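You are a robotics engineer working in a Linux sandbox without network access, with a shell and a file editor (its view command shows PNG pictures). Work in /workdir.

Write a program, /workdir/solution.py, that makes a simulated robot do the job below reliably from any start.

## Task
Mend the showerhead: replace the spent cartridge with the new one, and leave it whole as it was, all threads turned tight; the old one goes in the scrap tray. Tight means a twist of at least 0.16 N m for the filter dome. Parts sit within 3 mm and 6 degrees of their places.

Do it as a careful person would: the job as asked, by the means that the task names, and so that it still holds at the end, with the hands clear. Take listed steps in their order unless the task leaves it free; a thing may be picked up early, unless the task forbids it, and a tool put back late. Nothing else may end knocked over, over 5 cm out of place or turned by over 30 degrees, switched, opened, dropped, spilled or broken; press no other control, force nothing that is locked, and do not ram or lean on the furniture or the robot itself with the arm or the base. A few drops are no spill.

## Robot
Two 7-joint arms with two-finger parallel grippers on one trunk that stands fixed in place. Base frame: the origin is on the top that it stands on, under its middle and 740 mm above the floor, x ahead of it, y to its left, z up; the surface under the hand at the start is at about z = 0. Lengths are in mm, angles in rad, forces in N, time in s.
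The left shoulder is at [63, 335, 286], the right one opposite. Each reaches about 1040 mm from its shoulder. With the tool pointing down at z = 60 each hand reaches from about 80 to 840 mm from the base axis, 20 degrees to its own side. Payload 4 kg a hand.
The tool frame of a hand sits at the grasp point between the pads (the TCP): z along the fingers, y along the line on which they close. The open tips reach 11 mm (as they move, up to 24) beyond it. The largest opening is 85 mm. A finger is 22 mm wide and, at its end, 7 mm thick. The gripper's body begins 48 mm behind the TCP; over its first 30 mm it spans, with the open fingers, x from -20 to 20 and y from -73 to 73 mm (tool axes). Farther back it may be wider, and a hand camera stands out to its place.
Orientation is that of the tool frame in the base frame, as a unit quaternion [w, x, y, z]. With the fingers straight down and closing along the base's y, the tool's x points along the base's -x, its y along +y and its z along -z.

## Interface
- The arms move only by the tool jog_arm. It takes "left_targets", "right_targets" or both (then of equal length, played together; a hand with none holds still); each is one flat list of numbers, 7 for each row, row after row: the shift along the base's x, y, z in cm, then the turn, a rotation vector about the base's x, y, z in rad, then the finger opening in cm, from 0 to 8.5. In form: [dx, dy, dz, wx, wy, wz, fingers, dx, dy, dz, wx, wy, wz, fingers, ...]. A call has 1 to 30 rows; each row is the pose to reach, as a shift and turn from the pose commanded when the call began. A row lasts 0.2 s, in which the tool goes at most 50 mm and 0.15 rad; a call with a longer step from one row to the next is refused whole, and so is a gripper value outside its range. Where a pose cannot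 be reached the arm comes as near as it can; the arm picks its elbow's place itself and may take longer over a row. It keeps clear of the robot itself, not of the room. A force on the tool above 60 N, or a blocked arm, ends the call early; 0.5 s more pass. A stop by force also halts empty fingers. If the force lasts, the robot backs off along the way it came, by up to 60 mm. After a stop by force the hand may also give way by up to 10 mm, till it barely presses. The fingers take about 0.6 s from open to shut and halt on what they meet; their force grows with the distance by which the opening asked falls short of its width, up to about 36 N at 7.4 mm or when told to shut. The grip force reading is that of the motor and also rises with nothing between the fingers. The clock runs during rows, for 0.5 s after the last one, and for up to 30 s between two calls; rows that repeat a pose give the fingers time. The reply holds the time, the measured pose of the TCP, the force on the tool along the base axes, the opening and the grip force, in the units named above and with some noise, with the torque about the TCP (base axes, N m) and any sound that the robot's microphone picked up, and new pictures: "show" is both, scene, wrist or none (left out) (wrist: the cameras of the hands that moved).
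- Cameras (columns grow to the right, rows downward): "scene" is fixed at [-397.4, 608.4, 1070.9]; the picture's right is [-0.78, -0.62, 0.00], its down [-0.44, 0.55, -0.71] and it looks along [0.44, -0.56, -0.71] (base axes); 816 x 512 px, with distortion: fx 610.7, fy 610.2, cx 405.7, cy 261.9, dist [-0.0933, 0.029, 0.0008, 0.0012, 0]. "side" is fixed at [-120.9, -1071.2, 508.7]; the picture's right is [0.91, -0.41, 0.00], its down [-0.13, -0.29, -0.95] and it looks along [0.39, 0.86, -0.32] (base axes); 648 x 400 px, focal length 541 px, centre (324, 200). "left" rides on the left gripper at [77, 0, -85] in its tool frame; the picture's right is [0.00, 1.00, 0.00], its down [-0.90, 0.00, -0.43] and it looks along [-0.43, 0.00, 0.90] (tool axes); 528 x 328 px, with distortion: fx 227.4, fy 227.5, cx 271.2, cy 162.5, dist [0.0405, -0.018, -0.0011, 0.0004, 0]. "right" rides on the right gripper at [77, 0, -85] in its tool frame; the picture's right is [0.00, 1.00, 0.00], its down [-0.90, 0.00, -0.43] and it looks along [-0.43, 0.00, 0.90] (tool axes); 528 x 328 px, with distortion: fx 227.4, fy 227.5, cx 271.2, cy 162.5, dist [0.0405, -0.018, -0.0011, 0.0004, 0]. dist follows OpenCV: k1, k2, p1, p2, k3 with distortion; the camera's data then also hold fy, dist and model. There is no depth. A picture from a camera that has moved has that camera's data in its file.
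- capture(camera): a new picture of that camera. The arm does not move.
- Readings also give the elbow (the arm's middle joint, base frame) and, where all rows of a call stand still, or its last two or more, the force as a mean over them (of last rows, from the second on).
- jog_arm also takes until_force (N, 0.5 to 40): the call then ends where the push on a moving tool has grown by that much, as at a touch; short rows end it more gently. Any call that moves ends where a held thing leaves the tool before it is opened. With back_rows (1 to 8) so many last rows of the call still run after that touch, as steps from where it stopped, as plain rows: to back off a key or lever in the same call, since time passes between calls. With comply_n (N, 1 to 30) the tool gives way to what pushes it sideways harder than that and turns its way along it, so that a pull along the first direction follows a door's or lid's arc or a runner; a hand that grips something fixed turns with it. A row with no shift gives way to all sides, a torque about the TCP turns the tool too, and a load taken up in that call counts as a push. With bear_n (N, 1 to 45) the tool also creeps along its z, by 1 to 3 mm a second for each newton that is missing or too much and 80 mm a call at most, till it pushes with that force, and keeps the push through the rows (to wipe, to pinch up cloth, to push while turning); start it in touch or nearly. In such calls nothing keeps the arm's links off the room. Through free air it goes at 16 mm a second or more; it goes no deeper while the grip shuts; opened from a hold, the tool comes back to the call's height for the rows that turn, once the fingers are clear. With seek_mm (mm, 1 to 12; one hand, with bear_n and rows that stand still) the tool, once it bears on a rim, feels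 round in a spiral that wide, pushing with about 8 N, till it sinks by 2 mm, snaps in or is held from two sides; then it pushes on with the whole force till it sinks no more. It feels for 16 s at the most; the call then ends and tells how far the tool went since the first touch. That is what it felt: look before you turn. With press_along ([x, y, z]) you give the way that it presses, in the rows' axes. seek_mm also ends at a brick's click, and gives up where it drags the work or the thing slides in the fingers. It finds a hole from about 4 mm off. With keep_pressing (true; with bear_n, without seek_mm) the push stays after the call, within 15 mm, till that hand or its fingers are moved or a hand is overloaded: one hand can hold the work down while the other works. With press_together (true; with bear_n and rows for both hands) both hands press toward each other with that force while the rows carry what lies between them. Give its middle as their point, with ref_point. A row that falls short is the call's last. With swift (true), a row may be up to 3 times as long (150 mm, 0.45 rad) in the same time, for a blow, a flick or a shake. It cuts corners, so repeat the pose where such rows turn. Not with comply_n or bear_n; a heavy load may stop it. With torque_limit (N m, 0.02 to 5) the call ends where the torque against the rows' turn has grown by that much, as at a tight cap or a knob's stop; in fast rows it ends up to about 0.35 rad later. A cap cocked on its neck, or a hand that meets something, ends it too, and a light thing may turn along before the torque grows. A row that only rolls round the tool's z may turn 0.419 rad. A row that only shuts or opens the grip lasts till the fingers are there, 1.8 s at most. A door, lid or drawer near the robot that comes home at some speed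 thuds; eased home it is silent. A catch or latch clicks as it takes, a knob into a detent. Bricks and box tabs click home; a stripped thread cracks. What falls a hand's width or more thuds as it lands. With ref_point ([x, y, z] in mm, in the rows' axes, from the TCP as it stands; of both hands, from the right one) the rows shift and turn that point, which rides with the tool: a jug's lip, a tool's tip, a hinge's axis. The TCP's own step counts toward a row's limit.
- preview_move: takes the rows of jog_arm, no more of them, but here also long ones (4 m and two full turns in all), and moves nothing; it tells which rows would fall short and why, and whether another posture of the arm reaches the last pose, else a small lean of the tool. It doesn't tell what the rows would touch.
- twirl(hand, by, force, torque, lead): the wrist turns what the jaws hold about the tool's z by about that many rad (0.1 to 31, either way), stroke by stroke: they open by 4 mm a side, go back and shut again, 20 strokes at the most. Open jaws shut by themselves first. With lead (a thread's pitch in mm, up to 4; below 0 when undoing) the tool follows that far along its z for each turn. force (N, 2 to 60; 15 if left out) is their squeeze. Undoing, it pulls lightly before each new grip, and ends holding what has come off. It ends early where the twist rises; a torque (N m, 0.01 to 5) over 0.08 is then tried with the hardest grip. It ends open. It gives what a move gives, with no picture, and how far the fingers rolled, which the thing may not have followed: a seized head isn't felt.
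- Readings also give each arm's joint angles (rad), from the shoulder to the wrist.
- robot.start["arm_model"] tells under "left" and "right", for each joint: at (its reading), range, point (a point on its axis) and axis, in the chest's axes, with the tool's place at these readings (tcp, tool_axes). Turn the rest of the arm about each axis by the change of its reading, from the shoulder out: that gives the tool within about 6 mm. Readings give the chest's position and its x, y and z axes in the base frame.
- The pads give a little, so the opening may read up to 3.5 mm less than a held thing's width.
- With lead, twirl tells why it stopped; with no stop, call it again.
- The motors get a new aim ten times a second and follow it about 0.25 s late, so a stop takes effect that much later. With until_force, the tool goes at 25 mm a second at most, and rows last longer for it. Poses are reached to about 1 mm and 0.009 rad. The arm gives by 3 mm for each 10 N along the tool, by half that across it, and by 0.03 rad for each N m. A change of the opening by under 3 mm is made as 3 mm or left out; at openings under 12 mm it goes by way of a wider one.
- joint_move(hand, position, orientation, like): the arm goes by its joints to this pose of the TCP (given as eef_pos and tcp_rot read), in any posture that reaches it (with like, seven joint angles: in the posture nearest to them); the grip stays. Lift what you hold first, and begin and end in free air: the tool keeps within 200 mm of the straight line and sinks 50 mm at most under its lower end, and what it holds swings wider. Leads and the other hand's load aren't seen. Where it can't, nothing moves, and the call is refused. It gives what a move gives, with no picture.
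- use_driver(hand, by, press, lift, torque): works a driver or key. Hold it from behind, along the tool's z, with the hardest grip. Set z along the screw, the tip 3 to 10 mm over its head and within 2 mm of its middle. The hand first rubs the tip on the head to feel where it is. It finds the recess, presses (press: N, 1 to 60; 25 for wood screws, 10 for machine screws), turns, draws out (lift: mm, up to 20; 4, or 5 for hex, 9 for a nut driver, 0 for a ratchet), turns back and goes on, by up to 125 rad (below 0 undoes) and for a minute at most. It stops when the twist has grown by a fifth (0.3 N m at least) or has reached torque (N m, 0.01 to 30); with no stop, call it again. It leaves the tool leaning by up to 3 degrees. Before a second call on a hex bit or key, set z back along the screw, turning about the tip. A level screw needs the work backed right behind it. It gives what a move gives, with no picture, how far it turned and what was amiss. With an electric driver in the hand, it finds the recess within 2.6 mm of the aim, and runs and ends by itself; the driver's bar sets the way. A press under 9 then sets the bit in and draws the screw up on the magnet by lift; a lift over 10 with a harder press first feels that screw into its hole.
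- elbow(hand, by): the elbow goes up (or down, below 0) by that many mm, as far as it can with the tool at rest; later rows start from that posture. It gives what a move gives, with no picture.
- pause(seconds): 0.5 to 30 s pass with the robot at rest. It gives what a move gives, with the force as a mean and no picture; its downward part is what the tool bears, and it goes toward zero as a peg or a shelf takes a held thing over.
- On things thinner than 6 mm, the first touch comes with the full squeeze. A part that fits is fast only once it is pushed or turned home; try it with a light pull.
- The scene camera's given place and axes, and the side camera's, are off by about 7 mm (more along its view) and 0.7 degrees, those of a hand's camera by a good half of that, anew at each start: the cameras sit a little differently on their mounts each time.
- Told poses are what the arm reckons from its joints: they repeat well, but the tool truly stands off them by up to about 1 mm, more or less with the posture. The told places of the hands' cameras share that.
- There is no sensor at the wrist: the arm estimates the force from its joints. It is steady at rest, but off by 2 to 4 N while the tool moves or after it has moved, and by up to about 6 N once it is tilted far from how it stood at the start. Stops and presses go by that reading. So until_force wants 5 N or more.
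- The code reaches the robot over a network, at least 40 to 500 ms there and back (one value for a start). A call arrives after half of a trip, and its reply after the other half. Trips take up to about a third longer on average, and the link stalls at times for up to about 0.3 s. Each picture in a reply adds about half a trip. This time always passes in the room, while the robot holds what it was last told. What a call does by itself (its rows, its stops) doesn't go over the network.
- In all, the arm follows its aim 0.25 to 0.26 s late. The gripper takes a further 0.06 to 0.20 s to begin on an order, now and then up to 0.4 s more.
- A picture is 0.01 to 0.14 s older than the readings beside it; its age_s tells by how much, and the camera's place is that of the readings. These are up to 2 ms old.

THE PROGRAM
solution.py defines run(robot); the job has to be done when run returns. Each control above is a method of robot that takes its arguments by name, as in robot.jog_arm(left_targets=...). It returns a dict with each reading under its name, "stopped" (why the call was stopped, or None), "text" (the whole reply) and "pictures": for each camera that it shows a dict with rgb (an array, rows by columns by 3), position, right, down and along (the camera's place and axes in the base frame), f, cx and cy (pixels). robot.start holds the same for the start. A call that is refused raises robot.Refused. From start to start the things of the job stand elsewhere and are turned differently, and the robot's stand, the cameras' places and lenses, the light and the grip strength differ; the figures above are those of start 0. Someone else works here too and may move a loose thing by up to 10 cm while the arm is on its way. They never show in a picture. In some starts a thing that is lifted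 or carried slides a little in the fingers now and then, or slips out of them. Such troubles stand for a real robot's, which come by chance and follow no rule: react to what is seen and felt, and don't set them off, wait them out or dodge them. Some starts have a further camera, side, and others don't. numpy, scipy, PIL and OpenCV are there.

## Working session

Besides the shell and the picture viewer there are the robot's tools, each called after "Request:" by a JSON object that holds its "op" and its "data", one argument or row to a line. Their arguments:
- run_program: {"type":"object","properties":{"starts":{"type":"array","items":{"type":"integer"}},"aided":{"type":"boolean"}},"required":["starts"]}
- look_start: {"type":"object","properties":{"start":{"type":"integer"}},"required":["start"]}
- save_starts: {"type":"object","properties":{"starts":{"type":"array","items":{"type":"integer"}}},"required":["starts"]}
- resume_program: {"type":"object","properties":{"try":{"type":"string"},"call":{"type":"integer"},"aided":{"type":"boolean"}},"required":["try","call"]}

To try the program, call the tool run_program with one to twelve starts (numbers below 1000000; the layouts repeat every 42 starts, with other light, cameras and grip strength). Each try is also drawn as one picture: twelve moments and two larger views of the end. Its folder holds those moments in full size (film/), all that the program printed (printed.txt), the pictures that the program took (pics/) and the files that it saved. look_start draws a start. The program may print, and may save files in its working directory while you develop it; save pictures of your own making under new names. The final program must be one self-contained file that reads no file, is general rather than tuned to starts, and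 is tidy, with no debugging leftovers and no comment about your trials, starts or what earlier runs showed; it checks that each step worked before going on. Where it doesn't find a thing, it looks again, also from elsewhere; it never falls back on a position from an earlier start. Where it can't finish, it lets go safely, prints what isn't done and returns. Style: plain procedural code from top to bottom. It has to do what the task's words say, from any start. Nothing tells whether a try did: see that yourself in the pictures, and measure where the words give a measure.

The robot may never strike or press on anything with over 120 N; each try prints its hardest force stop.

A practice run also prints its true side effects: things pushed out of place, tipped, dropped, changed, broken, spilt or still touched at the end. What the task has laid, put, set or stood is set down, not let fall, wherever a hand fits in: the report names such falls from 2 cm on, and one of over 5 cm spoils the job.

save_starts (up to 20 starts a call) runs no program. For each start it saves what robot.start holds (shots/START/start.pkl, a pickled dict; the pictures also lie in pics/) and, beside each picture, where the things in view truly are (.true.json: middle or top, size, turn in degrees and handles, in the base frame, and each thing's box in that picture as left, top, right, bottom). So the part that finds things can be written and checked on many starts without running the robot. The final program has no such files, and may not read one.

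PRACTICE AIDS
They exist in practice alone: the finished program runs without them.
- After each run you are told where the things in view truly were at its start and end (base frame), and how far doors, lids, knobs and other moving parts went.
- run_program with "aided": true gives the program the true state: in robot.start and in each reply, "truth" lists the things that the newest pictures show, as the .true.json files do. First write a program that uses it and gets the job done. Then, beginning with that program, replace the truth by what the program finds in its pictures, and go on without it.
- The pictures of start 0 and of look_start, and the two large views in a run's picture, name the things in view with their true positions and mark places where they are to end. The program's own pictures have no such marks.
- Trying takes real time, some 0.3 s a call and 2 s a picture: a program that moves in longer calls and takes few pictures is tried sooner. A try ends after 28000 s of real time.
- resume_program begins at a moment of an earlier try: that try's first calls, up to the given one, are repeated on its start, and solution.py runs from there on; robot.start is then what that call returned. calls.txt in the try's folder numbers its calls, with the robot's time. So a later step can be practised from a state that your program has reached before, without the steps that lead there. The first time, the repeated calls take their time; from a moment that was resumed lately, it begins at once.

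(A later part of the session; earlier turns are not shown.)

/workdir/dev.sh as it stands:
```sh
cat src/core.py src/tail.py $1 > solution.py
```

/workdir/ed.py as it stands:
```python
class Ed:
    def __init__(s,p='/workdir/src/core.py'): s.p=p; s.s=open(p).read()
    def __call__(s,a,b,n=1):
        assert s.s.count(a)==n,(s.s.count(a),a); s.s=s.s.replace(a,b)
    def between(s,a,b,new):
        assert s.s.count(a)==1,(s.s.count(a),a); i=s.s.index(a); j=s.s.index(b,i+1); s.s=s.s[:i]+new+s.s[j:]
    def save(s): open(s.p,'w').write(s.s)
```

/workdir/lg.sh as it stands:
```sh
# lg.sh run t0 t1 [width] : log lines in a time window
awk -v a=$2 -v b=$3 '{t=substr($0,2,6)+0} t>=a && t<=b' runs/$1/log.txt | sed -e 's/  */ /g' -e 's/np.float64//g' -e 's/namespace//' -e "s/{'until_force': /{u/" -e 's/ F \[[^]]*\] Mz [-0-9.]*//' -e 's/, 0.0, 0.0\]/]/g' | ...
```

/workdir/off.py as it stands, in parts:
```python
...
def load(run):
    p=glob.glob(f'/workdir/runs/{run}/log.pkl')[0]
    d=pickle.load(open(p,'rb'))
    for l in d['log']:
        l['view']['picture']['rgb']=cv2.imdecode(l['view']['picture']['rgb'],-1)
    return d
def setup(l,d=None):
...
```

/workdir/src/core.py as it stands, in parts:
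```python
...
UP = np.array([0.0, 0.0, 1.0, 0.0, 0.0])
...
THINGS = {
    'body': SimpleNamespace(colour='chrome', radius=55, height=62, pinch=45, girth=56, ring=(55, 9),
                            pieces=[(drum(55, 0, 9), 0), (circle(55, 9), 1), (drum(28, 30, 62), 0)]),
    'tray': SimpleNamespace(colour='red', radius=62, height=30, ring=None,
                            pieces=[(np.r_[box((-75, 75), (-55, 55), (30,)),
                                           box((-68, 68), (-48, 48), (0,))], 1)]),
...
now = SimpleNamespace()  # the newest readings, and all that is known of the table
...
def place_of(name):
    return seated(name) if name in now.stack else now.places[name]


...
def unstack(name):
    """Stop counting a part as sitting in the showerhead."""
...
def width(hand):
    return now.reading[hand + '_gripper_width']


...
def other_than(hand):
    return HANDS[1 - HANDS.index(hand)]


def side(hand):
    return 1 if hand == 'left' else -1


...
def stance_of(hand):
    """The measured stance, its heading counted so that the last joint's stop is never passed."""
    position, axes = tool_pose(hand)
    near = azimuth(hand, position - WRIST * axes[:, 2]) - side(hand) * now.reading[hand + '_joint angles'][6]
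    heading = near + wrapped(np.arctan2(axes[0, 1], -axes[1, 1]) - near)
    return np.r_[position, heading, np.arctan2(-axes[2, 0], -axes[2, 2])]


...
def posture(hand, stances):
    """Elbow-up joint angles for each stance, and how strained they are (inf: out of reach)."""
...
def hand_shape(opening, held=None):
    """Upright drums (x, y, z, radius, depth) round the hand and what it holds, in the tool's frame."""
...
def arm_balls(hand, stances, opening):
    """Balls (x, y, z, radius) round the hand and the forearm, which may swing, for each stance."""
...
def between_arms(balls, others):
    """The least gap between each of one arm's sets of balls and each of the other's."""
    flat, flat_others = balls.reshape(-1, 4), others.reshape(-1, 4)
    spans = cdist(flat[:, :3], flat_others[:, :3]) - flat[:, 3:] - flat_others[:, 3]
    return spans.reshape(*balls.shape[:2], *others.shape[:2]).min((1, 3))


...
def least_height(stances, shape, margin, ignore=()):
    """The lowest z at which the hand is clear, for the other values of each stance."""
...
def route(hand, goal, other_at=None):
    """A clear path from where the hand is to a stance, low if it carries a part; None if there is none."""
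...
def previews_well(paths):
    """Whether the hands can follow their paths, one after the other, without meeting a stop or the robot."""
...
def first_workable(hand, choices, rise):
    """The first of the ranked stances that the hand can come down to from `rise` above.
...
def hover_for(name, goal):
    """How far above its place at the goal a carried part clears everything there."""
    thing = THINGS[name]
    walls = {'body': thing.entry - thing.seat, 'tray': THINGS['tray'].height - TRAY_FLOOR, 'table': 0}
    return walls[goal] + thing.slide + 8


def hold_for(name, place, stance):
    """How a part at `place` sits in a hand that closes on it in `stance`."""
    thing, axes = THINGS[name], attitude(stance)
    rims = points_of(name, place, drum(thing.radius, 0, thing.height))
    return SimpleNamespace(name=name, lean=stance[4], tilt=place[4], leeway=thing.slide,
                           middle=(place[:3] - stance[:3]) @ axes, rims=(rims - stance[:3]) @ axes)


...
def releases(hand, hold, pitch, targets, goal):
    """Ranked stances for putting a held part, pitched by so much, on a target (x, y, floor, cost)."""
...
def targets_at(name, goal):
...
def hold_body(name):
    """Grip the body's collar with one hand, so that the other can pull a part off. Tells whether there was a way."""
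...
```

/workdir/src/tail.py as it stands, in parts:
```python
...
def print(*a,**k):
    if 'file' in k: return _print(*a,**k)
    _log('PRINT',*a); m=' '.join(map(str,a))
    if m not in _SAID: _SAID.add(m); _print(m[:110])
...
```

```bash
cd /workdir && for s in 150 151 155 159; do echo == $s; grep -n "PRINT" runs/030_start$s/log.txt | cut -c1-100; done; n=$(grep -n "PRINT the cap is no" runs/030_start150/log.txt | head -1 | cut -d: -f1); sed -n "$((n-8)),$((n+12))p" runs/030_start150/log.txt | sed 's/  */ /g' | cut -c1-200; echo; n=$(grep -n "PRINT the hand met" runs/030_start155/log.txt | head -1 | cut -d: -f1); sed -n "$((n-18)),$((n+22))p" runs/030_start155/log.txt | sed 's/  */ /g' | cut -c1-200;  echo; n=$(grep -n "PRINT the left arm fell" runs/030_start159/log.txt | head -1 | cut -d: -f1); sed -n "$((n-6)),$((n+3))p" runs/030_start159/log.txt | sed 's/  */ /g' | cut -c1-260
```

```text
== 150
301:[ 372.9] PRINT the cap is no longer between the fingers
461:[ 569.9] PRINT The showerhead is mended.
== 151
115:[ 197.1] PRINT the dome slipped out of the fingers
240:[ 313.5] PRINT found no way to put the spent on the tray
243:[ 313.5] PRINT found no way to put the spent on the table
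245:[ 313.5] PRINT found no way to put the spent on the table
557:[ 701.0] PRINT The showerhead is mended.
== 155
177:[ 262.4] PRINT the hand met something on its way down to the spent
230:[ 318.7] PRINT the hand met something on its way down to the spent
550:[ 699.7] PRINT The showerhead is mended.
== 159
225:[ 323.7] PRINT the left arm fell short: out of reach
408:[ 552.4] PRINT The showerhead is mended.
[ 365.7] elbo l 0 {'by': 300} [ 97. -169.4 149.8 -2.36 0. ] w 0.0 F [-0.2, 0.9, -0.3] Mz -0.05 e 41 left hand out of reach, approached as far as the arm can: row 1
[ 365.7] < plan_move namespace(hand='left', grasp=array([242.46, 132.61, 25. , -1.57, 0. ]), rise=45, pitch=0, goal='body') 0.0s
[ 365.7] > take cap
[ 369.1] jog_ l 12 [242.7 133.1 69.9 -1.57 0.01] w 63.6 F [-0.1, 1.5, 0.4] Mz -0.15 e 8 
[ 369.1] OBS#34 l cap cap[240.7, 129.0, 7.0, 0.0, 0.0] err[-0.3, 1.0] tilt0 lost stack ['new'] 0.2s
[ 371.6] jog_ l 7 {'until_force': 10} [240.3 128.8 36.5 -1.57 -0. ] w 63.6 F [-1.0, 0.0, 0.1] Mz -0.16 e 6 
[ 372.9] jog_ l 3 {'until_force': 10} [240.9 128.7 25.5 -1.57 -0.01] w 63.6 F [0.2, 0.1, -0.2] Mz -0.12 e 11 
[ 372.9] OBS#35 l None cap[170.3, 68.2, 7.0, 0.0, 0.0] err[-2.7, 1.2] tilt0 lost stack ['new'] 0.2s
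[ 372.9] PRINT the cap is no longer between the fingers
[ 372.9] > recover
[ 375.6] paus l 0 {'seconds': 1.5} [240.8 128.8 25.5 -1.57 -0.01] w 63.6 F [0.3, 0.2, -0.2] Mz -0.12 e 11 
[ 377.2] jog_ l 3 [240.8 128.8 25.5 -1.57 -0.01] w 83.5 F [0.2, 0.1, -0.1] Mz -0.12 e 11 
[ 379.1] jog_ l 5 [240.6 128.6 200.1 -1.57 -0.01] w 83.5 F [0.2, -0.7, -0.4] Mz -0.01 e 5 
[ 379.1] > release_body
[ 379.1] < release_body None 0.0s
[ 379.1] < recover None 0.0s
[ 379.1] > inspect
[ 379.1] > park right
[ 379.1] < park True 0.0s
[ 382.3] jog_ l 10 [ 97.6 -169.3 209.9 -1.31 0. ] w 83.5 F [-0.1, 0.2, 0.3] Mz -0.2 e 20 
[ 382.3] OBS#36 l body body[97.4, -169.6, 31.0, 0.0, 0.0] err[0.4, 1.4] tilt0 lost stack ['new'] 0.1s

[ 236.7] jog_ r 20 [ 282.6 -516.5 360. -0.7 0. ] w 85.3 F [0.3, 1.5, 1.1] Mz 0.03 e -235 
[ 239.2] elbo r 0 {'by': 300} [ 283.3 -515.8 360. -0.7 0. ] w 85.3 F [-1.4, 0.0, 0.1] Mz 0.09 e -69 right hand out of reach, approached as far as the arm can: row 1
[ 239.2] < park True 0.2s
[ 243.7] jog_ l 17 [248.5 54.7 126.6 0.78 0.85] w 78.4 F [-2.9, -1.1, -2.6] Mz 0.26 e -11 
[ 247.1] jog_ l 13 {'until_force': 10} [250. 54.8 64.3 0.78 0.85] w 78.4 F [-2.2, -1.2, 1.0] Mz 0.16 e -8 
[ 248.5] jog_ l 3 {'until_force': 10} [248. 54.7 51. 0.79 0.86] w 78.4 F [0.1, 0.3, 0.6] Mz 0.1 e -5 
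[ 250.2] jog_ l 3 [248.5 54.7 51.3 0.79 0.86] w 55.6 F [1.5, 1.7, 2.1] Mz 0.05 e -5 
[ 250.2] < hold_body True 0.3s
[ 250.2] > plan_move spent tray
[ 252.9] elbo r 0 {'by': 300} [ 283.2 -515.8 359.9 -0.7 0. ] w 85.3 F [0.4, 1.2, 1.0] Mz 0.17 e -17 right hand out of reach, approached as far as the arm can: row 1
[ 252.9] < plan_move namespace(hand='right', grasp=array([241.34, 45.65, 89.27, 1.05, -0.3 ]), rise=45, pitch=0, goal='tray') 0.3s
[ 252.9] > take spent
[ 258.0] jog_ r 18 [240. 46.3 133.9 1.05 -0.29] w 63.1 F [-0.9, 0.2, -0.2] Mz 0.02 e -70 
[ 258.0] OBS#23 r body body[243.4, 49.2, 31.0, 0.0, 0.0] err[-0.6, -0.8] tilt0 lost stack ['spent'] 0.0s
[ 258.0] > shows_seated spent
[ 258.0] < shows_seated True 0.1s
[ 260.7] jog_ r 7 {'until_force': 10} [242.3 44.1 102. 1.05 -0.31] w 63.1 F [-2.2, 1.7, -1.1] Mz 0.0 e -58 
[ 262.4] jog_ r 3 {'until_force': 10} [242.8 45.6 95.4 1.04 -0.3 ] w 63.6 F [-3.1, -0.8, 1.0] Mz -0.14 e -60 stopped in row 3 (right hand): the force on the tool changed by as muc
[ 262.4] PRINT the hand met something on its way down to the spent
[ 262.4] > recover
[ 264.7] paus r 0 {'seconds': 1.5} [242.5 45.5 95.1 1.05 -0.3 ] w 63.6 F [-2.9, -0.4, 0.6] Mz -0.13 e -61 
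[ 267.0] jog_ r 3 [241. 44.3 94.2 1.05 -0.3 ] w 84.4 F [-1.9, 0.0, -1.2] Mz -0.02 e -60 
[ 268.9] jog_ r 4 [240.9 45. 200.4 1.04 -0.3 ] w 84.4 F [-1.5, -0.3, 0.9] Mz -0.05 e -71 
[ 268.9] > release_body
[ 270.5] jog_ l 3 [248.7 55.3 51.4 0.79 0.86] w 78.0 F [0.6, -0.2, -1.5] Mz 0.03 e -5 
[ 270.5] > park right
[ 272.1] elbo r 0 {'by': 300} [240.8 45.1 200.4 1.05 -0.3 ] w 84.4 F [-2.4, 0.6, 2.1] Mz -0.04 e -45 right hand out of reach, approached as far as the arm can: row 1
[ 277.1] jog_ r 15 [ 284. -515.6 360.1 -0.7 -0. ] w 84.4 F [0.1, 0.2, 1.3] Mz 0.0 e -26 
[ 277.1] < park True 0.2s
[ 278.9] jog_ l 4 [248.8 55.3 170.6 0.8 0.86] w 78.0 F [-0.2, -0.1, -1.7] Mz 0.12 e -7 
[ 278.9] < release_body None 0.2s
[ 278.9] < recover None 0.2s
[ 278.9] > inspect
[ 278.9] > park right
[ 278.9] < park True 0.0s
[ 282.6] jog_ l 13 [243.1 49.1 208.9 -0.53 -0. ] w 85.3 F [0.1, 0.0, 0.3] Mz 0.04 e 10 
[ 282.6] OBS#24 l body body[243.1, 53.3, 31.0, 0.0, 0.0] err[-0.9, 3.3] tilt0 cap[381.0, 214.7, 7.0, 0.0, 0.0] err[1.0, 4.7] tilt0 dome[259.3, -150.0, 41.5, -0.0, 0.0] err[-0.7, 0.0] tilt0 new[47.4, -
[ 282.6] > shows_seated spent
[ 282.6] < shows_seated True 0.1s
[ 282.6] < inspect None 0.2s
[ 282.6] > hold_body spent

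[ 310.5] jog_ l 5 {'until_force': 6} [ 220.4 -171.1 132.5 -1.31 -0.01] w 40.3 F [-0.5, -0.3, -1.3] Mz -0.07 e 106 
[ 312.4] jog_ l 2 {'until_force': 6} [ 220. -171.4 125.3 -1.31 -0.01] w 40.3 F [-0.3, 0.2, -0.8] Mz -0.06 e 107 
[ 316.1] jog_ l 16 {'until_force': 6} [ 220.7 -171. 95.1 -1.31 -0.01] w 40.3 F [-1.0, -0.2, -3.1] Mz 0.14 e 107 stopped in row 13 (left hand): the force on the tool changed by as muc
[ 319.2] jog_ l 12 {'bear_n': 14} [ 220.7 -171.9 85.3 -1.31 -0.01] w 40.3 F [-2.4, 7.3, 14.0] Mz -0.05 e 106 
[ 322.4] jog_ l 3 [ 220.8 -171.9 84.4 -1.31 -0.01] w 56.4 F [-0.6, 0.1, 0.8] Mz 0.06 e 107 
[ 323.7] jog_ l 3 [ 220.4 -171.7 122.2 -1.31 -0.01] w 56.4 F [-0.9, -1.0, -0.1] Mz 0.07 e 105 
[ 323.7] PRINT the left arm fell short: out of reach
[ 323.7] > recover
[ 326.0] paus l 0 {'seconds': 1.5} [ 220.3 -171.4 121.5 -1.31 -0. ] w 56.4 F [-1.1, -0.6, -0.2] Mz 0.09 e 105 
[ 327.6] jog_ l 3 [ 220.3 -171.4 121.6 -1.3 -0.01] w 76.3 F [-1.1, -0.7, 0.1] Mz 0.15 e 105 
```

```bash
cd /workdir && ./lg.sh 030_start151 268 314 230 | cut -c1-230 | tail -32; cat > t27.py <<'E'
from off import *
import re
run,idx=sys.argv[1],int(sys.argv[2])
d=load(run); l=d['log'][idx]; setup(l,d)
st={k:np.array(v) for k,v in eval(sys.argv[3]).items()}; hand=C.other_than(now.holder)
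C.stance_of=lambda h: st[h]; C.width=lambda h:{hand:40.3,now.holder:55.1}[h]
place=C.place_of('spent').copy()
g=st[hand].copy(); g[2]=89.5
now.held=C.hold_for('spent',place,g); now.held.hand=hand; now.held.pitch=0
C.unstack('spent'); now.opening[hand]=32
for goal in ('tray','table'):
    t=C.targets_at('spent',goal); r=C.releases(hand,now.held,0,t,goal); print(goal,len(t),len(r)); 
    for c,s in r[:4]: print(round(c,1),s,C.route(hand,s+C.hover_for('spent',goal)*C.UP) is not None, C.route(hand,s+C.hover_for('spent',goal)*C.UP,np.array([0,C.side(now.holder)*615,360,C.side(now.holder)*1.7,0])) is not None)
shape=C.hand_shape(40.3,now.held)
print('floor',C.least_height(st[hand][None],shape,18),C.least_height(st[hand][None],shape,4), C.posture(hand,st[hand][None]))
print(C.between_arms(C.arm_balls(hand,st[hand][None],40),C.arm_balls(now.holder,st[now.holder][None],55)))
print(now.places)
E
```

```text
[ 269.8] > release_body
[ 269.8] < release_body None 0.0s
[ 269.8] > hold_body spent
[ 275.4] jog_ l 20 [256.3 89.5 215. 0.13 -0. ] w 85.1 e 10 
[ 278.3] jog_ l 10 [332.1 429.4 360.4 0.35 0. ] w 85.1 e 26 
[ 284.1] jog_ r 20 [155.5 -91.8 229.1 0.79 0.96] w 78.4 e -74 
[ 285.6] jog_ r 3 [156.2 -92.6 126.6 0.79 0.95] w 78.4 e -80 
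[ 289.0] jog_ r 13 {u10} [155.8 -92.2 63.5 0.78 0.95] w 78.4 e -81 
[ 290.3] jog_ r 3 {u10} [156.3 -92.2 51.1 0.78 0.95] w 78.4 e -81 
[ 292.1] jog_ r 3 [156.7 -92.3 50.8 0.78 0.95] w 54.5 e -80 
[ 292.1] < hold_body True 0.8s
[ 292.1] > plan_move spent tray
[ 292.1] < plan_move (hand='left', grasp=array([ 143.9 , -101.78, 89.51, -2.62, 0.55]), rise=45, pitch=0, goal='tray') 0.5s
[ 292.1] > take spent
[ 298.8] jog_ l 20 [140.9 9. 169.9 -2.17 0.46] w 63.2 e 57 
[ 300.4] jog_ l 4 [ 144.4 -101.8 134.2 -2.62 0.56] w 63.2 e 70 
[ 300.4] OBS#30 l body body[150.2, -98.1, 31.0] err[0.2, -0.1] tilt0 lost stack ['spent'] 0.1s
[ 300.4] < shows_seated True 0.1s
[ 303.1] jog_ l 7 {u10} [ 143.3 -101.3 101.8 -2.62 0.55] w 63.2 e 71 
[ 305.2] jog_ l 3 {u10} [ 143.2 -102.9 90.1 -2.62 0.55] w 63.2 e 71 
[ 305.2] OBS#31 l None body[150.2, -98.1, 31.0] err[0.2, -0.1] tilt0 lost stack ['spent'] 0.0s
[ 307.9] jog_ l 3 [ 143.1 -102.5 90.1 -2.62 0.55] w 40.7 e 72 
[ 312.0] jog_ l 17 [ 143.4 -103.5 155. -2.62 0.55] w 40.7 e 70 
[ 312.0] < take True 0.4s
[ 312.0] > set_down tray
[ 313.5] elbo l 0 {'by': 300} [ 143.3 -103.4 154.7 -2.62 0.55] w 40.7 e 36 left hand out of reach, approached as far as the arm can: row 1
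[ 313.5] PRINT found no way to put the spent on the tray
[ 313.5] > recover
[ 313.5] > set_down table
[ 313.5] PRINT found no way to put the spent on the table
[ 313.5] > set_down table
[ 313.5] PRINT found no way to put the spent on the table
```

```bash
cd /workdir && python t27.py 030_start151 31 "dict(left=[143.3,-103.4,154.7,-2.62,0.55],right=[156.7,-92.3,50.8,0.78,0.95])"; python t27.py 029_start149 24 "dict(right=[23.4,176,154.8,2.89,0.56],left=[37.6,171.4,51.7,-0.26,0.85])"
```

```text
tray 3 8
3.6 [285.96 186.62  66.     0.79   0.55] False True
3.6 [283.99 187.76  66.     1.05   0.55] False True
4.4 [276.65 163.89  66.     1.31   0.55] False True
4.5 [278.85 163.3   66.     1.05   0.55] False True
table 45 140
6.8 [368.65 331.12  62.     0.     0.55] False True
6.9 [368.06 333.32  62.     0.26   0.55] False True
6.9 [366.93 335.29  62.     0.52   0.55] False True
7.5 [446.91 364.68  62.    -0.79   0.55] False True
floor [145.5] [145.5] (array([[1.68, 0.69, 0.  , 1.54, 0.45, 1.29, 0.73]]), array([1.15]))
[[25.68]]
{'tray': array([275.5 , 155.25,  15.  ,  -1.78,   0.  ]), 'body': array([150.24, -98.12,  31.  ,   0.  ,   0.  ]), 'new': array([  52.76, -233.23,   33.  ,    0.  ,    0.  ]), 'dome': array([460.02, 229.78,  41.5 ,   0.  ,   0.  ]), 'cap': array([ 180.07, -250.46,    7.  ,    0.  ,    0.  ]), 'spent': array([150.24, -98.12,  61.  ,   0.  ,   0.  ])}
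tray 3 0
table 35 175
6.7 [ 307.43 -172.89   62.     -0.26    0.56] False True
6.8 [ 306.43 -174.71   62.     -0.52    0.56] False True
7.0 [ 304.99 -176.22   62.     -0.79    0.56] False True
7.1 [ 366.43 -194.71   62.     -0.52    0.56] False True
floor [145.5] [145.5] (array([[1.91, 0.82, 0.  , 1.27, 0.46, 1.41, 0.82]]), array([1.26]))
[[20.68]]
{'tray': array([187.5 , 137.75,  15.  ,  -1.43,   0.  ]), 'body': array([ 30.86, 173.19,  31.  ,   0.  ,   0.  ]), 'new': array([105.9 , -29.13,  33.  ,   0.  ,   0.  ]), 'dome': array([239.62, -49.63,  41.5 ,   0.  ,   0.  ]), 'cap': array([200.46, 309.97,   7.  ,  -0.  ,   0.  ]), 'spent': array([ 30.86, 173.19,  61.  ,   0.  ,   0.  ])}
```

```bash
cd /workdir && n=230; sed -n "$((n-16)),$((n+1))p" runs/030_start155/log.txt | sed 's/  */ /g' | cut -c1-200; sed -n "255,285p" runs/030_start155/log.txt | grep -v "park\|shows" | sed 's/  */ /g' | cut -c1-160; grep -n "stopped\|until_force" runs/030_start155/calls.txt | head -3; tail -3 runs/030_start155/calls.txt | cut -c1-300
```

```text
[ 302.3] jog_ l 1 [244.4 60.6 127.1 1.31 0.85] w 78.4 F [-0.6, 1.3, -1.6] Mz 0.27 e 80 
[ 305.7] jog_ l 13 {'until_force': 10} [244.9 60.6 64.1 1.31 0.85] w 78.4 F [-1.9, -1.0, -0.3] Mz 0.31 e 91 
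[ 307.1] jog_ l 3 {'until_force': 10} [245.7 61.2 51.5 1.31 0.85] w 78.4 F [-1.5, 1.7, -0.3] Mz 0.45 e 89 
[ 308.8] jog_ l 3 [245.8 61. 51.8 1.31 0.85] w 55.2 F [-1.1, 1.0, -0.2] Mz 0.37 e 88 
[ 308.8] < hold_body True 1.2s
[ 308.8] > plan_move spent tray
[ 308.8] < plan_move None 0.0s
[ 308.8] > plan_move spent table
[ 308.8] < plan_move namespace(hand='right', grasp=array([243.1 , 49.18, 89.27, -1.57, 0.3 ]), rise=45, pitch=0, goal='table') 0.2s
[ 308.8] > take spent
[ 314.0] jog_ r 18 [243.3 49.6 134.1 -1.57 0.3 ] w 63.6 F [-1.2, 1.2, 0.0] Mz 0.2 e -26 
[ 314.0] OBS#25 r body body[243.1, 53.3, 31.0, 0.0, 0.0] err[0.1, 3.3] tilt0 lost stack ['spent'] 0.0s
[ 314.0] > shows_seated spent
[ 314.0] < shows_seated True 0.1s
[ 316.9] jog_ r 7 {'until_force': 10} [243.2 48.4 100.9 -1.57 0.3 ] w 63.6 F [0.1, -0.5, 1.2] Mz 0.28 e -32 
[ 318.7] jog_ r 3 {'until_force': 10} [244.3 48.9 94.3 -1.57 0.31] w 63.6 F [-1.4, -3.3, -0.4] Mz 0.0 e -35 stopped in row 3 (right hand): the force on the tool changed by as muc
[ 318.7] PRINT the hand met something on its way down to the spent
[ 318.7] > recover
[ 343.9] elbo l 0 {'by': 300} [ 9.8 615. 360. 1.75 0.01] w 84.8 F [-0.4, -1.8, -0.2] Mz 0.09 e 77 left hand out of reach, approached as far as the arm can: row 
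[ 343.9] preview failed {'right': [234.41, 56.13, 51.76, 2.62, 0.85], 'left': [244.66, 50.21, 89.27, -0.52, 0.3]} right hand would fall short: row 13, 14, 15, 1
[ 343.9] preview failed {'right': [233.86, 56.45, 50.96, 2.62, 0.95], 'left': [244.66, 50.21, 89.27, -0.52, 0.3]} right hand would fall short: row 13, 14, 15, 1
[ 350.3] jog_ r 20 [ 255.1 -132.4 199.7 -1.31 0.85] w 78.4 F [0.5, 0.1, 0.7] Mz 0.31 e 38 
[ 352.3] jog_ r 6 [243.5 45. 127.5 -1.31 0.84] w 78.4 F [0.6, 0.6, 3.1] Mz 0.26 e 20 
[ 355.7] jog_ r 13 {'until_force': 10} [243.4 44.9 63.2 -1.31 0.85] w 78.4 F [0.8, 1.4, 3.2] Mz 0.43 e 27 
[ 357.1] jog_ r 3 {'until_force': 10} [243.4 45. 52.6 -1.3 0.85] w 78.4 F [-0.5, 0.7, 0.6] Mz 0.42 e 28 
[ 359.3] jog_ r 3 [243.9 44.8 53. -1.31 0.85] w 55.2 F [2.5, 2.1, 2.6] Mz 0.31 e 29 
[ 359.3] < hold_body True 1.0s
[ 359.3] > plan_move spent tray
[ 361.4] elbo l 0 {'by': 300} [ 9.7 614.9 359.9 1.75 0.01] w 84.8 F [0.4, -1.1, 0.1] Mz 0.04 e 27 left hand out of reach, approached as far as the arm can: row 
[ 361.4] < plan_move namespace(hand='left', grasp=array([240.01, 56.27, 89.27, 1.83, 0.3 ]), rise=45, pitch=0, goal='tray') 0.3s
[ 361.4] > take spent
[ 367.5] jog_ l 20 [239.6 73.5 161.8 1.83 0.29] w 62.9 F [0.3, 0.2, -2.0] Mz 0.06 e 41 
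[ 368.5] jog_ l 1 [240.6 56.7 134. 1.83 0.3 ] w 62.9 F [0.8, -1.1, -0.5] Mz 0.05 e 55 
[ 368.5] OBS#27 l body body[241.1, 52.3, 31.0, 0.0, 0.0] err[-0.9, 2.3] tilt0 lost stack ['spent'] 0.0s
[ 371.2] jog_ l 7 {'until_force': 10} [239.3 56.4 100.9 1.83 0.3 ] w 62.9 F [0.5, 0.1, 0.6] Mz -0.02 e 45 
[ 372.5] jog_ l 3 {'until_force': 10} [240.4 56. 89.8 1.83 0.3 ] w 62.9 F [-0.9, -0.9, 2.1] Mz 0.11 e 46 
[ 372.5] OBS#28 l None body[241.1, 52.3, 31.0, 0.0, 0.0] err[-0.9, 2.3] tilt0 lost stack ['spent'] 0.0s
[ 375.3] jog_ l 3 [240.1 55.7 90.1 1.83 0.3 ] w 40.7 F [-0.6, -0.9, 2.1] Mz 0.06 e 46 
[ 379.5] jog_ l 17 [240.3 56.6 155.8 1.83 0.3 ] w 40.7 F [-0.8, -0.7, -3.3] Mz 0.01 e 32 
[ 379.5] < take True 0.3s
392 704.4 s preview_move
393 709.3 s jog_arm
394 710.6 s elbow
```

```bash
cd /workdir && cat > p3.py <<'E'
from ed import Ed
rep=Ed()
rep('''def route(hand, goal, other_at=None):
    """A clear path from where the hand is to a stance, low if it carries a part; None if there is none."""
    start = stance_of(hand)
    held = now.held if now.held and now.held.hand == hand else None
    shape = hand_shape(max(width(hand), now.opening[hand]), held)
''','''def route(hand, goal, other_at=None, start=None, held=None):
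    """A clear path for a hand to a stance, low if it carries a part; None if there is none.

    Where the other hand is, where this one starts and what it holds are as they are now, unless given.
    """
    start = stance_of(hand) if start is None else start
    held = now.held if now.held and now.held.hand == hand else held
    opening = THINGS[held.name].girth if held else max(width(hand), now.opening[hand])
    shape = hand_shape(opening, held)
''')
rep("gap = between_arms(arm_balls(hand, path[::2], width(hand)), beside)[:, 0]","gap = between_arms(arm_balls(hand, path[::2], opening), beside)[:, 0]")
rep('''def styles(name, goal):''','''def leads_out(hand, name, grasp, goal, other_at=None):
    """Whether a part that is pulled off the showerhead can be carried to the goal, past the arm that holds the body."""
    hold, start = hold_for(name, place_of(name), grasp), grasp + hover_for(name, 'body') * UP
    targets = targets_at(name, goal)
    puts = targets and releases(hand, hold, 0, targets, goal)
    return any(route(hand, put + hover_for(name, goal) * UP, other_at, start, hold) is not None for _, put in puts[:4])


def styles(name, goal):''')
rep('''        if grasp is not None and first_workable(hand, puts, hover_for(name, goal)) is not None:
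            return''','''        if grasp is None or (now.holder and not leads_out(hand, name, grasp, goal)):
            continue
        if first_workable(hand, puts, hover_for(name, goal)) is not None:
            return''')
rep('''def hold_body(name):''','''def hold_body(name, goal):''')
rep('''        if previews_well({hand: [*lead, brace.stance], puller: [*follow, brace.pull]}):
''','''        if (previews_well({hand: [*lead, brace.stance], puller: [*follow, brace.pull]})
                and any(leads_out(puller, name, brace.pull, end, brace.stance) for end in (goal, 'table'))):
''')
rep("if not fast or hold_body(name):","if not fast or hold_body(name, goal):")
rep("miss[:3].max() > 8 or","miss[:3].max() > 12 or")
rep.save()
E
python p3.py && sh dev.sh
```

```text
(no output)
```

Request:
{"op": "run_program", "data": {
  "starts": [149,151,170,171,172,173,174,175,176,177,178,179],
  "aided": true
}}

```text
start 149: the program ran to its end; ended at 809 s after 455 calls; force stops 0; side effects: none; picture: runs/031_start149/film.png
truly, at the start (base frame, mm): showerhead body middle [31.0, 171.0, 31.0], turned -114.0 degrees; new cartridge middle [107.0, -29.0, 33.0], turned 151.0 degrees; filter dome middle [31.0, 171.0, 94.0], turned -114.0 degrees; shower scrap top [183.0, 133.0, 4.0], turned -82.0 degrees; leaflet middle [430.0, 150.0, 133.0], turned -82.0 degrees; scrap tray middle [183.0, 133.0, 15.0], turned -82.0 degrees
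truly, at the end (base frame, mm): showerhead body middle [48.0, 149.0, 31.0], turned -131.0 degrees; new cartridge middle [48.0, 149.0, 61.0], turned 73.0 degrees; strainer cap middle [48.0, 149.0, 91.0], turned -162.0 degrees; filter dome middle [48.0, 149.0, 94.0], turned -75.0 degrees; spent cartridge middle [184.0, 135.0, 37.0], turned -112.0 degrees; shower scrap top [183.0, 133.0, 4.0], turned -82.0 degrees
The showerhead is mended.

start 151: the program ran to its end; ended at 663 s after 356 calls; force stops 0; side effects: none; picture: runs/031_start151/film.png
truly, at the start (base frame, mm): showerhead body middle [150.0, -98.0, 31.0], turned -58.0 degrees; new cartridge middle [54.0, -232.0, 33.0], turned -90.0 degrees; filter dome middle [150.0, -98.0, 94.0], turned -58.0 degrees; shower scrap top [273.0, 152.0, 4.0], turned -101.0 degrees; leaflet middle [385.0, -227.0, 133.0], turned -101.0 degrees
truly, at the end (base frame, mm): showerhead body middle [192.0, -78.0, 31.0], turned -82.0 degrees; new cartridge middle [192.0, -78.0, 61.0], turned -8.0 degrees; filter dome middle [192.0, -78.0, 94.0], turned -10.0 degrees; spent cartridge middle [274.0, 154.0, 37.0], turned -56.0 degrees; shower scrap top [273.0, 152.0, 4.0], turned -101.0 degrees
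The showerhead is mended.

start 170: the program ran to its end; ended at 773 s after 430 calls; force stops 0; side effects: none; picture: runs/031_start170/film.png
truly, at the start (base frame, mm): showerhead body middle [179.0, 33.0, 31.0], turned 106.0 degrees; new cartridge middle [12.0, 208.0, 33.0], turned 86.0 degrees; filter dome middle [179.0, 33.0, 94.0], turned 106.0 degrees; shower scrap top [129.0, -155.0, 4.0], turned 65.0 degrees; scrap tray middle [129.0, -155.0, 15.0], turned 65.0 degrees
truly, at the end (base frame, mm): showerhead body middle [179.0, 33.0, 31.0], turned 104.0 degrees; new cartridge middle [179.0, 33.0, 61.0], turned 37.0 degrees; filter dome middle [179.0, 33.0, 94.0], turned -170.0 degrees; spent cartridge middle [127.0, -154.0, 37.0], turned 109.0 degrees; shower scrap top [129.0, -155.0, 4.0], turned 65.0 degrees
found no way to put the spent on the table
The showerhead is mended.

start 171: the program ran to its end; ended at 659 s after 341 calls; force stops 0; side effects: none; picture: runs/031_start171/film.png
truly, at the start (base frame, mm): showerhead body middle [120.0, -129.0, 31.0], turned 31.0 degrees; new cartridge middle [152.0, 112.0, 33.0], turned 158.0 degrees; filter dome middle [120.0, -129.0, 94.0], turned 31.0 degrees; shower scrap top [264.0, -329.0, 4.0], turned 132.0 degrees; scrap tray middle [264.0, -329.0, 15.0], turned 132.0 degrees
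truly, at the end (base frame, mm): showerhead body middle [120.0, -132.0, 31.0], turned 26.0 degrees; new cartridge middle [120.0, -132.0, 61.0], turned 109.0 degrees; filter dome middle [120.0, -132.0, 94.0], turned 98.0 degrees; spent cartridge middle [249.0, -313.0, 37.0], turned 76.0 degrees; shower scrap top [264.0, -329.0, 4.0], turned 132.0 degrees
The showerhead is mended.

start 172: the program ran to its end; ended at 678 s after 407 calls; force stops 0; side effects: none; picture: runs/031_start172/film.png
truly, at the start (base frame, mm): showerhead body middle [190.0, -30.0, 31.0], turned -89.0 degrees; new cartridge middle [161.0, -217.0, 33.0], turned 180.0 degrees; filter dome middle [190.0, -30.0, 94.0], turned -89.0 degrees; shower scrap top [172.0, 124.0, 4.0], turned -92.0 degrees; leaflet middle [420.0, -61.0, 133.0], turned -108.0 degrees
truly, at the end (base frame, mm): showerhead body middle [202.0, -24.0, 31.0], turned -93.0 degrees; new cartridge middle [202.0, -24.0, 61.0], turned 176.0 degrees; filter dome middle [202.0, -24.0, 94.0], turned 55.0 degrees; spent cartridge middle [170.0, 101.0, 37.0], turned -162.0 degrees; shower scrap top [172.0, 124.0, 4.0], turned -92.0 degrees
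The showerhead is mended.

start 173: the program ran to its end; ended at 359 s after 234 calls; force stops 0; side effects: none; picture: runs/031_start173/film.png
truly, at the start (base frame, mm): showerhead body middle [145.0, -49.0, 31.0], turned -35.0 degrees; new cartridge middle [41.0, -173.0, 33.0], turned 108.0 degrees; filter dome middle [145.0, -49.0, 94.0], turned -35.0 degrees; shower scrap top [77.0, 165.0, 4.0], turned -71.0 degrees; leaflet middle [373.0, -67.0, 133.0], turned -85.0 degrees
truly, at the end (base frame, mm): showerhead body middle [131.0, -128.0, 31.0], turned -36.0 degrees; new cartridge middle [41.0, -173.0, 33.0], turned 108.0 degrees; strainer cap middle [-59.0, -130.0, 7.0], turned -65.0 degrees; filter dome middle [180.0, -230.0, 42.0], turned -114.0 degrees; spent cartridge middle [131.0, -128.0, 61.0], turned -36.0 degrees; shower scrap top [77.0, 165.0, 4.0], turned -71.0 degrees
Stopped: the hands have no room to work on the showerhead. Not done: put the spent cartridge in the scrap tray

start 174: the program ran to its end; ended at 622 s after 303 calls; force stops 0; side effects: none; picture: runs/031_start174/film.png
truly, at the start (base frame, mm): showerhead body middle [247.0, -112.0, 31.0], turned -73.0 degrees; new cartridge middle [162.0, -258.0, 33.0], turned 161.0 degrees; filter dome middle [247.0, -112.0, 94.0], turned -73.0 degrees; shower scrap top [133.0, 139.0, 4.0], turned -76.0 degrees; leaflet middle [498.0, -230.0, 133.0], turned -101.0 degrees
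truly, at the end (base frame, mm): showerhead body middle [250.0, -118.0, 31.0], turned -78.0 degrees; new cartridge middle [250.0, -118.0, 61.0], turned 156.0 degrees; filter dome middle [250.0, -118.0, 94.0], turned 23.0 degrees; spent cartridge middle [137.0, 115.0, 37.0], turned -172.0 degrees; shower scrap top [133.0, 139.0, 4.0], turned -76.0 degrees
The showerhead is mended.

start 175: the program ran to its end; ended at 510 s after 328 calls; force stops 0; side effects: none; picture: runs/031_start175/film.png
truly, at the start (base frame, mm): showerhead body middle [327.0, 244.0, 31.0], turned -103.0 degrees; new cartridge middle [229.0, 122.0, 33.0], turned 119.0 degrees; filter dome middle [327.0, 244.0, 94.0], turned -103.0 degrees; shower scrap top [293.0, 475.0, 4.0], turned -119.0 degrees; leaflet middle [497.0, 69.0, 133.0], turned -126.0 degrees; scrap tray middle [293.0, 475.0, 15.0], turned -119.0 degrees
truly, at the end (base frame, mm): showerhead body middle [329.0, 244.0, 31.0], turned -116.0 degrees; new cartridge middle [329.0, 244.0, 61.0], turned 105.0 degrees; filter dome middle [329.0, 244.0, 94.0], turned -15.0 degrees; spent cartridge middle [293.0, 477.0, 37.0], turned 108.0 degrees; shower scrap top [293.0, 475.0, 4.0], turned -119.0 degrees; leaflet middle [497.0, 69.0, 133.0], turned -126.0 degrees
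The showerhead is mended.

start 176: the program ran to its end; ended at 594 s after 341 calls; force stops 0; side effects: none; picture: runs/031_start176/film.png
truly, at the start (base frame, mm): showerhead body middle [181.0, -29.0, 31.0], turned -53.0 degrees; new cartridge middle [236.0, -170.0, 33.0], turned -43.0 degrees; filter dome middle [181.0, -29.0, 94.0], turned -53.0 degrees; shower scrap top [251.0, 153.0, 4.0], turned -89.0 degrees; leaflet middle [481.0, -128.0, 133.0], turned -72.0 degrees; scrap tray middle [251.0, 153.0, 15.0], turned -89.0 degrees
truly, at the end (base frame, mm): showerhead body middle [185.0, -33.0, 31.0], turned -140.0 degrees; new cartridge middle [185.0, -33.0, 61.0], turned -163.0 degrees; filter dome middle [185.0, -33.0, 94.0], turned 5.0 degrees; spent cartridge middle [250.0, 156.0, 37.0], turned 52.0 degrees; shower scrap top [251.0, 153.0, 4.0], turned -89.0 degrees
The showerhead is mended.

start 177: the program ran to its end; ended at 640 s after 405 calls; force stops 0; side effects: none; picture: runs/031_start177/film.png
truly, at the start (base frame, mm): showerhead body middle [185.0, -236.0, 31.0], turned 70.0 degrees; new cartridge middle [311.0, -303.0, 33.0], turned -154.0 degrees; filter dome middle [185.0, -236.0, 94.0], turned 70.0 degrees; shower scrap top [210.0, -506.0, 4.0], turned 83.0 degrees; scrap tray middle [210.0, -506.0, 15.0], turned 83.0 degrees
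truly, at the end (base frame, mm): showerhead body middle [182.0, -249.0, 31.0], turned -109.0 degrees; new cartridge middle [182.0, -249.0, 61.0], turned -6.0 degrees; filter dome middle [182.0, -249.0, 94.0], turned -8.0 degrees; spent cartridge middle [211.0, -507.0, 37.0], turned 43.0 degrees; shower scrap top [210.0, -506.0, 4.0], turned 83.0 degrees; scrap tray middle [210.0, -506.0, 15.0], turned 83.0 degrees; leaflet middle [-131.0, -323.0, 133.0], turned 98.0 degrees
the cap does not go into its seat
the cap slipped out of the fingers
Stopped: the dome does not come tight. Not done: screw the dome tight

start 178: the program ran to its end; ended at 594 s after 327 calls; force stops 0; side effects: none; picture: runs/031_start178/film.png
truly, at the start (base frame, mm): showerhead body middle [203.0, -1.0, 31.0], turned -88.0 degrees; new cartridge middle [177.0, -162.0, 33.0], turned -9.0 degrees; filter dome middle [203.0, -1.0, 94.0], turned -88.0 degrees; shower scrap top [261.0, 158.0, 4.0], turned -98.0 degrees; leaflet middle [486.0, -64.0, 133.0], turned -82.0 degrees; scrap tray middle [261.0, 158.0, 15.0], turned -98.0 degrees
truly, at the end (base frame, mm): showerhead body middle [243.0, -23.0, 31.0], turned -97.0 degrees; new cartridge middle [243.0, -23.0, 61.0], turned -17.0 degrees; filter dome middle [243.0, -23.0, 94.0], turned 7.0 degrees; spent cartridge middle [264.0, 160.0, 37.0], turned -148.0 degrees; shower scrap top [261.0, 158.0, 4.0], turned -98.0 degrees
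The showerhead is mended.

start 179: the program ran to its end; ended at 568 s after 331 calls; force stops 0; side effects: none; picture: runs/031_start179/film.png
truly, at the start (base frame, mm): showerhead body middle [132.0, 92.0, 31.0], turned 61.0 degrees; new cartridge middle [1.0, 175.0, 33.0], turned -2.0 degrees; filter dome middle [132.0, 92.0, 94.0], turned 61.0 degrees; shower scrap top [133.0, -107.0, 4.0], turned 108.0 degrees; scrap tray middle [133.0, -107.0, 15.0], turned 108.0 degrees
truly, at the end (base frame, mm): showerhead body middle [168.0, 120.0, 31.0], turned 58.0 degrees; new cartridge middle [168.0, 120.0, 61.0], turned 56.0 degrees; filter dome middle [168.0, 120.0, 94.0], turned 159.0 degrees; spent cartridge middle [135.0, -110.0, 37.0], turned -166.0 degrees; shower scrap top [133.0, -107.0, 4.0], turned 108.0 degrees
The showerhead is mended.
```

```bash
cd /workdir && ./lg.sh 031_start173 228 360 210 | grep -v "^\[.*\] \(jog\|elbo\)" | grep -v release_body | head -60
```

```text
[ 230.1] OBS#18 l None body[147.1, -48.4, 31.0] err[1.1, 0.6] tilt0 new[40.8, -174.3, 33.0] err[-0.2, -1.3] tilt0 lost stack ['spent', 'cap'] 0.1s
[ 235.7] < take True 0.3s
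[ 235.7] > set_down table
[ 238.6] OBS#21 l table new[42.8, -172.7, 33.0] err[1.8, 0.3] tilt0 lost stack ['spent'] 0.1s
[ 245.6] OBS#22 l cap cap[-58.5, -130.1, 7.0] err[0.5, -0.1] tilt0 new[43.3, -172.8, 33.0] err[2.3, 0.2] tilt0 lost stack ['spent'] 0.2s
[ 245.6] < set_down None 0.8s
[ 245.6] > hold_body spent tray
[ 245.6] < hold_body False 0.0s
[ 245.6] > shift_body
[ 248.9] OBS#23 l body body[147.2, -48.2, 31.0] err[1.2, 0.8] tilt0 cap[-60.2, -131.7, 7.0] err[-1.2, -1.7] tilt0 new[40.8, -174.2, 33.0] err[-0.2, -1.2] tilt0 tray[75.8, 172.5, 15.0, -1.3, 0.0] err[-1.2, 7.5] 
[ 253.3] OBS#24 l None body[147.0, -48.7, 31.0] err[1.0, 0.3] tilt0 lost stack ['spent'] 0.1s
[ 259.7] < shift_body None 0.8s
[ 259.7] > hold_body spent tray
[ 259.7] preview failed {'left': [139.58, -95.7, 51.76, -2.88, 0.85], 'right': [151.02, -92.63, 89.27, 3.4, -0.3]} right hand would fall short: row 27, 28, 29, 30 (row 27: the arm would meet the robot's body; s
[ 259.7] preview failed {'left': [138.97, -95.86, 50.96, -2.88, 0.95], 'right': [151.02, -92.63, 89.27, 3.4, -0.3]} right hand would fall short: row 27, 28, 29, 30 (row 27: the arm would meet the robot's body; 
[ 259.7] < hold_body False 0.6s
[ 259.7] > shift_body
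[ 261.6] OBS#25 l body body[149.0, -92.2, 31.0] err[1.0, 0.8] tilt0 cap[-60.4, -131.7, 7.0] err[-1.4, -1.7] tilt0 new[40.5, -174.2, 33.0] err[-0.5, -1.2] tilt0 lost stack ['spent'] 0.2s
[ 266.3] OBS#26 l None body[148.8, -92.4, 31.0] err[0.8, 0.6] tilt0 lost stack ['spent'] 0.1s
[ 273.7] < shift_body None 0.6s
[ 273.7] > hold_body spent tray
[ 280.3] preview failed {'left': [118.58, -131.38, 51.76, -3.14, 0.85], 'right': [130.42, -131.38, 89.27, 0.0, 0.3]} left hand would fall short: row 12, 13, 14, 15, 16, 17, 18, 19, 20, 21, 22, 23, 24, 25, 26, 2
[ 280.3] < hold_body False 0.9s
[ 280.3] > shift_body
[ 286.7] OBS#27 l body body[127.7, -130.0, 31.0] err[0.7, 1.0] tilt0 cap[-61.2, -130.2, 7.0] err[-2.2, -0.2] tilt0 dome[181.8, -230.7, 41.5] err[1.8, -0.7] tilt0 new[41.4, -173.1, 33.0] err[0.4, -0.1] tilt0 los
[ 291.3] OBS#28 l None body[127.2, -130.3, 31.0] err[0.2, 0.7] tilt0 lost stack ['spent'] 0.1s
[ 298.0] < shift_body None 0.8s
[ 298.0] > hold_body spent tray
[ 298.0] preview failed {'left': [142.24, -93.3, 51.76, -2.88, 0.85], 'right': [153.67, -90.23, 89.27, 3.4, -0.3]} right hand would fall short: row 27, 29, 30 (row 27: the arm would meet the other arm; short by
[ 298.0] preview failed {'left': [141.62, -93.46, 50.96, -2.88, 0.95], 'right': [153.67, -90.23, 89.27, 3.4, -0.3]} right hand would fall short: row 27, 29, 30 (row 27: the arm would meet the other arm; short b
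[ 298.0] < hold_body False 0.6s
[ 298.0] > shift_body
[ 300.1] OBS#29 l body body[150.5, -89.3, 31.0] err[0.5, 0.7] tilt0 dome[181.4, -231.7, 41.5] err[1.4, -1.7] tilt0 new[40.4, -173.8, 33.0] err[-0.6, -0.8] tilt0 lost stack ['spent'] 0.2s
[ 304.6] OBS#30 l None body[150.7, -89.0, 31.0] err[0.7, 1.0] tilt0 lost stack ['spent'] 0.1s
[ 311.6] < shift_body None 0.7s
[ 311.6] > hold_body spent tray
[ 316.7] preview failed {'left': [120.45, -127.95, 51.76, -3.14, 0.85], 'right': [132.15, -129.02, 89.27, -0.26, 0.3]} left hand would fall short: row 13, 14, 15, 16, 17, 18, 19, 20, 21, 22, 23, 24, 25, 26, 27,
[ 316.7] < hold_body False 0.9s
[ 316.7] > shift_body
[ 322.2] OBS#31 l body body[130.8, -126.5, 31.0] err[1.8, 0.5] tilt0 cap[-60.4, -131.3, 7.0] err[-1.4, -1.3] tilt0 new[40.4, -173.8, 33.0] err[-0.6, -0.8] tilt0 lost stack ['spent'] 0.2s
[ 326.6] OBS#32 l None body[130.8, -126.5, 31.0] err[1.8, 0.5] tilt0 new[39.9, -173.6, 33.0] err[-1.1, -0.6] tilt0 lost stack ['spent'] 0.1s
[ 333.1] < shift_body None 0.9s
[ 333.1] > hold_body spent tray
[ 333.1] preview failed {'left': [145.81, -89.51, 51.76, -2.88, 0.85], 'right': [157.25, -86.44, 89.27, 3.4, -0.3]} right hand would fall short: row 27, 28, 29, 30 (row 27: the arm would meet the robot's body; 
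[ 333.1] preview failed {'left': [145.2, -89.67, 50.96, -2.88, 0.95], 'right': [157.25, -86.44, 89.27, 3.4, -0.3]} right hand would fall short: row 27, 28, 29, 30 (row 27: the arm would meet the robot's body; s
[ 333.1] < hold_body False 0.4s
[ 333.1] > shift_body
[ 334.9] OBS#33 l body body[154.4, -87.8, 31.0] err[1.4, 1.2] tilt0 cap[-60.9, -131.5, 7.0] err[-1.9, -1.5] tilt0 new[40.3, -174.0, 33.0] err[-0.7, -1.0] tilt0 lost stack ['spent'] 0.2s
[ 339.4] OBS#34 l None body[154.2, -88.2, 31.0] err[1.2, 0.8] tilt0 lost stack ['spent'] 0.1s
[ 346.6] < shift_body None 0.7s
[ 346.6] > hold_body spent tray
[ 352.7] preview failed {'left': [123.97, -127.17, 51.76, -3.14, 0.85], 'right': [135.81, -127.17, 89.27, 0.0, 0.3]} left hand would fall short: row 13, 14, 15, 16, 17, 18, 19, 20, 21, 22, 23, 24, 25, 26, 27, 2
[ 352.7] < hold_body False 0.9s
[ 352.7] > shift_body
[ 352.7] PRINT Stopped: the hands have no room to work on the showerhead. Not done: put the spent cartridge in the scrap tray; put the new on the showerhead; press the new cartridge home; put the cap on the sho
[ 352.7] > recover
[ 355.4] paus l 0 {'seconds': 1.5} [333.2 427.2 359.3 0.35 -0. ] w 78.4 e 38 
[ 357.9] < recover None 0.0s
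```

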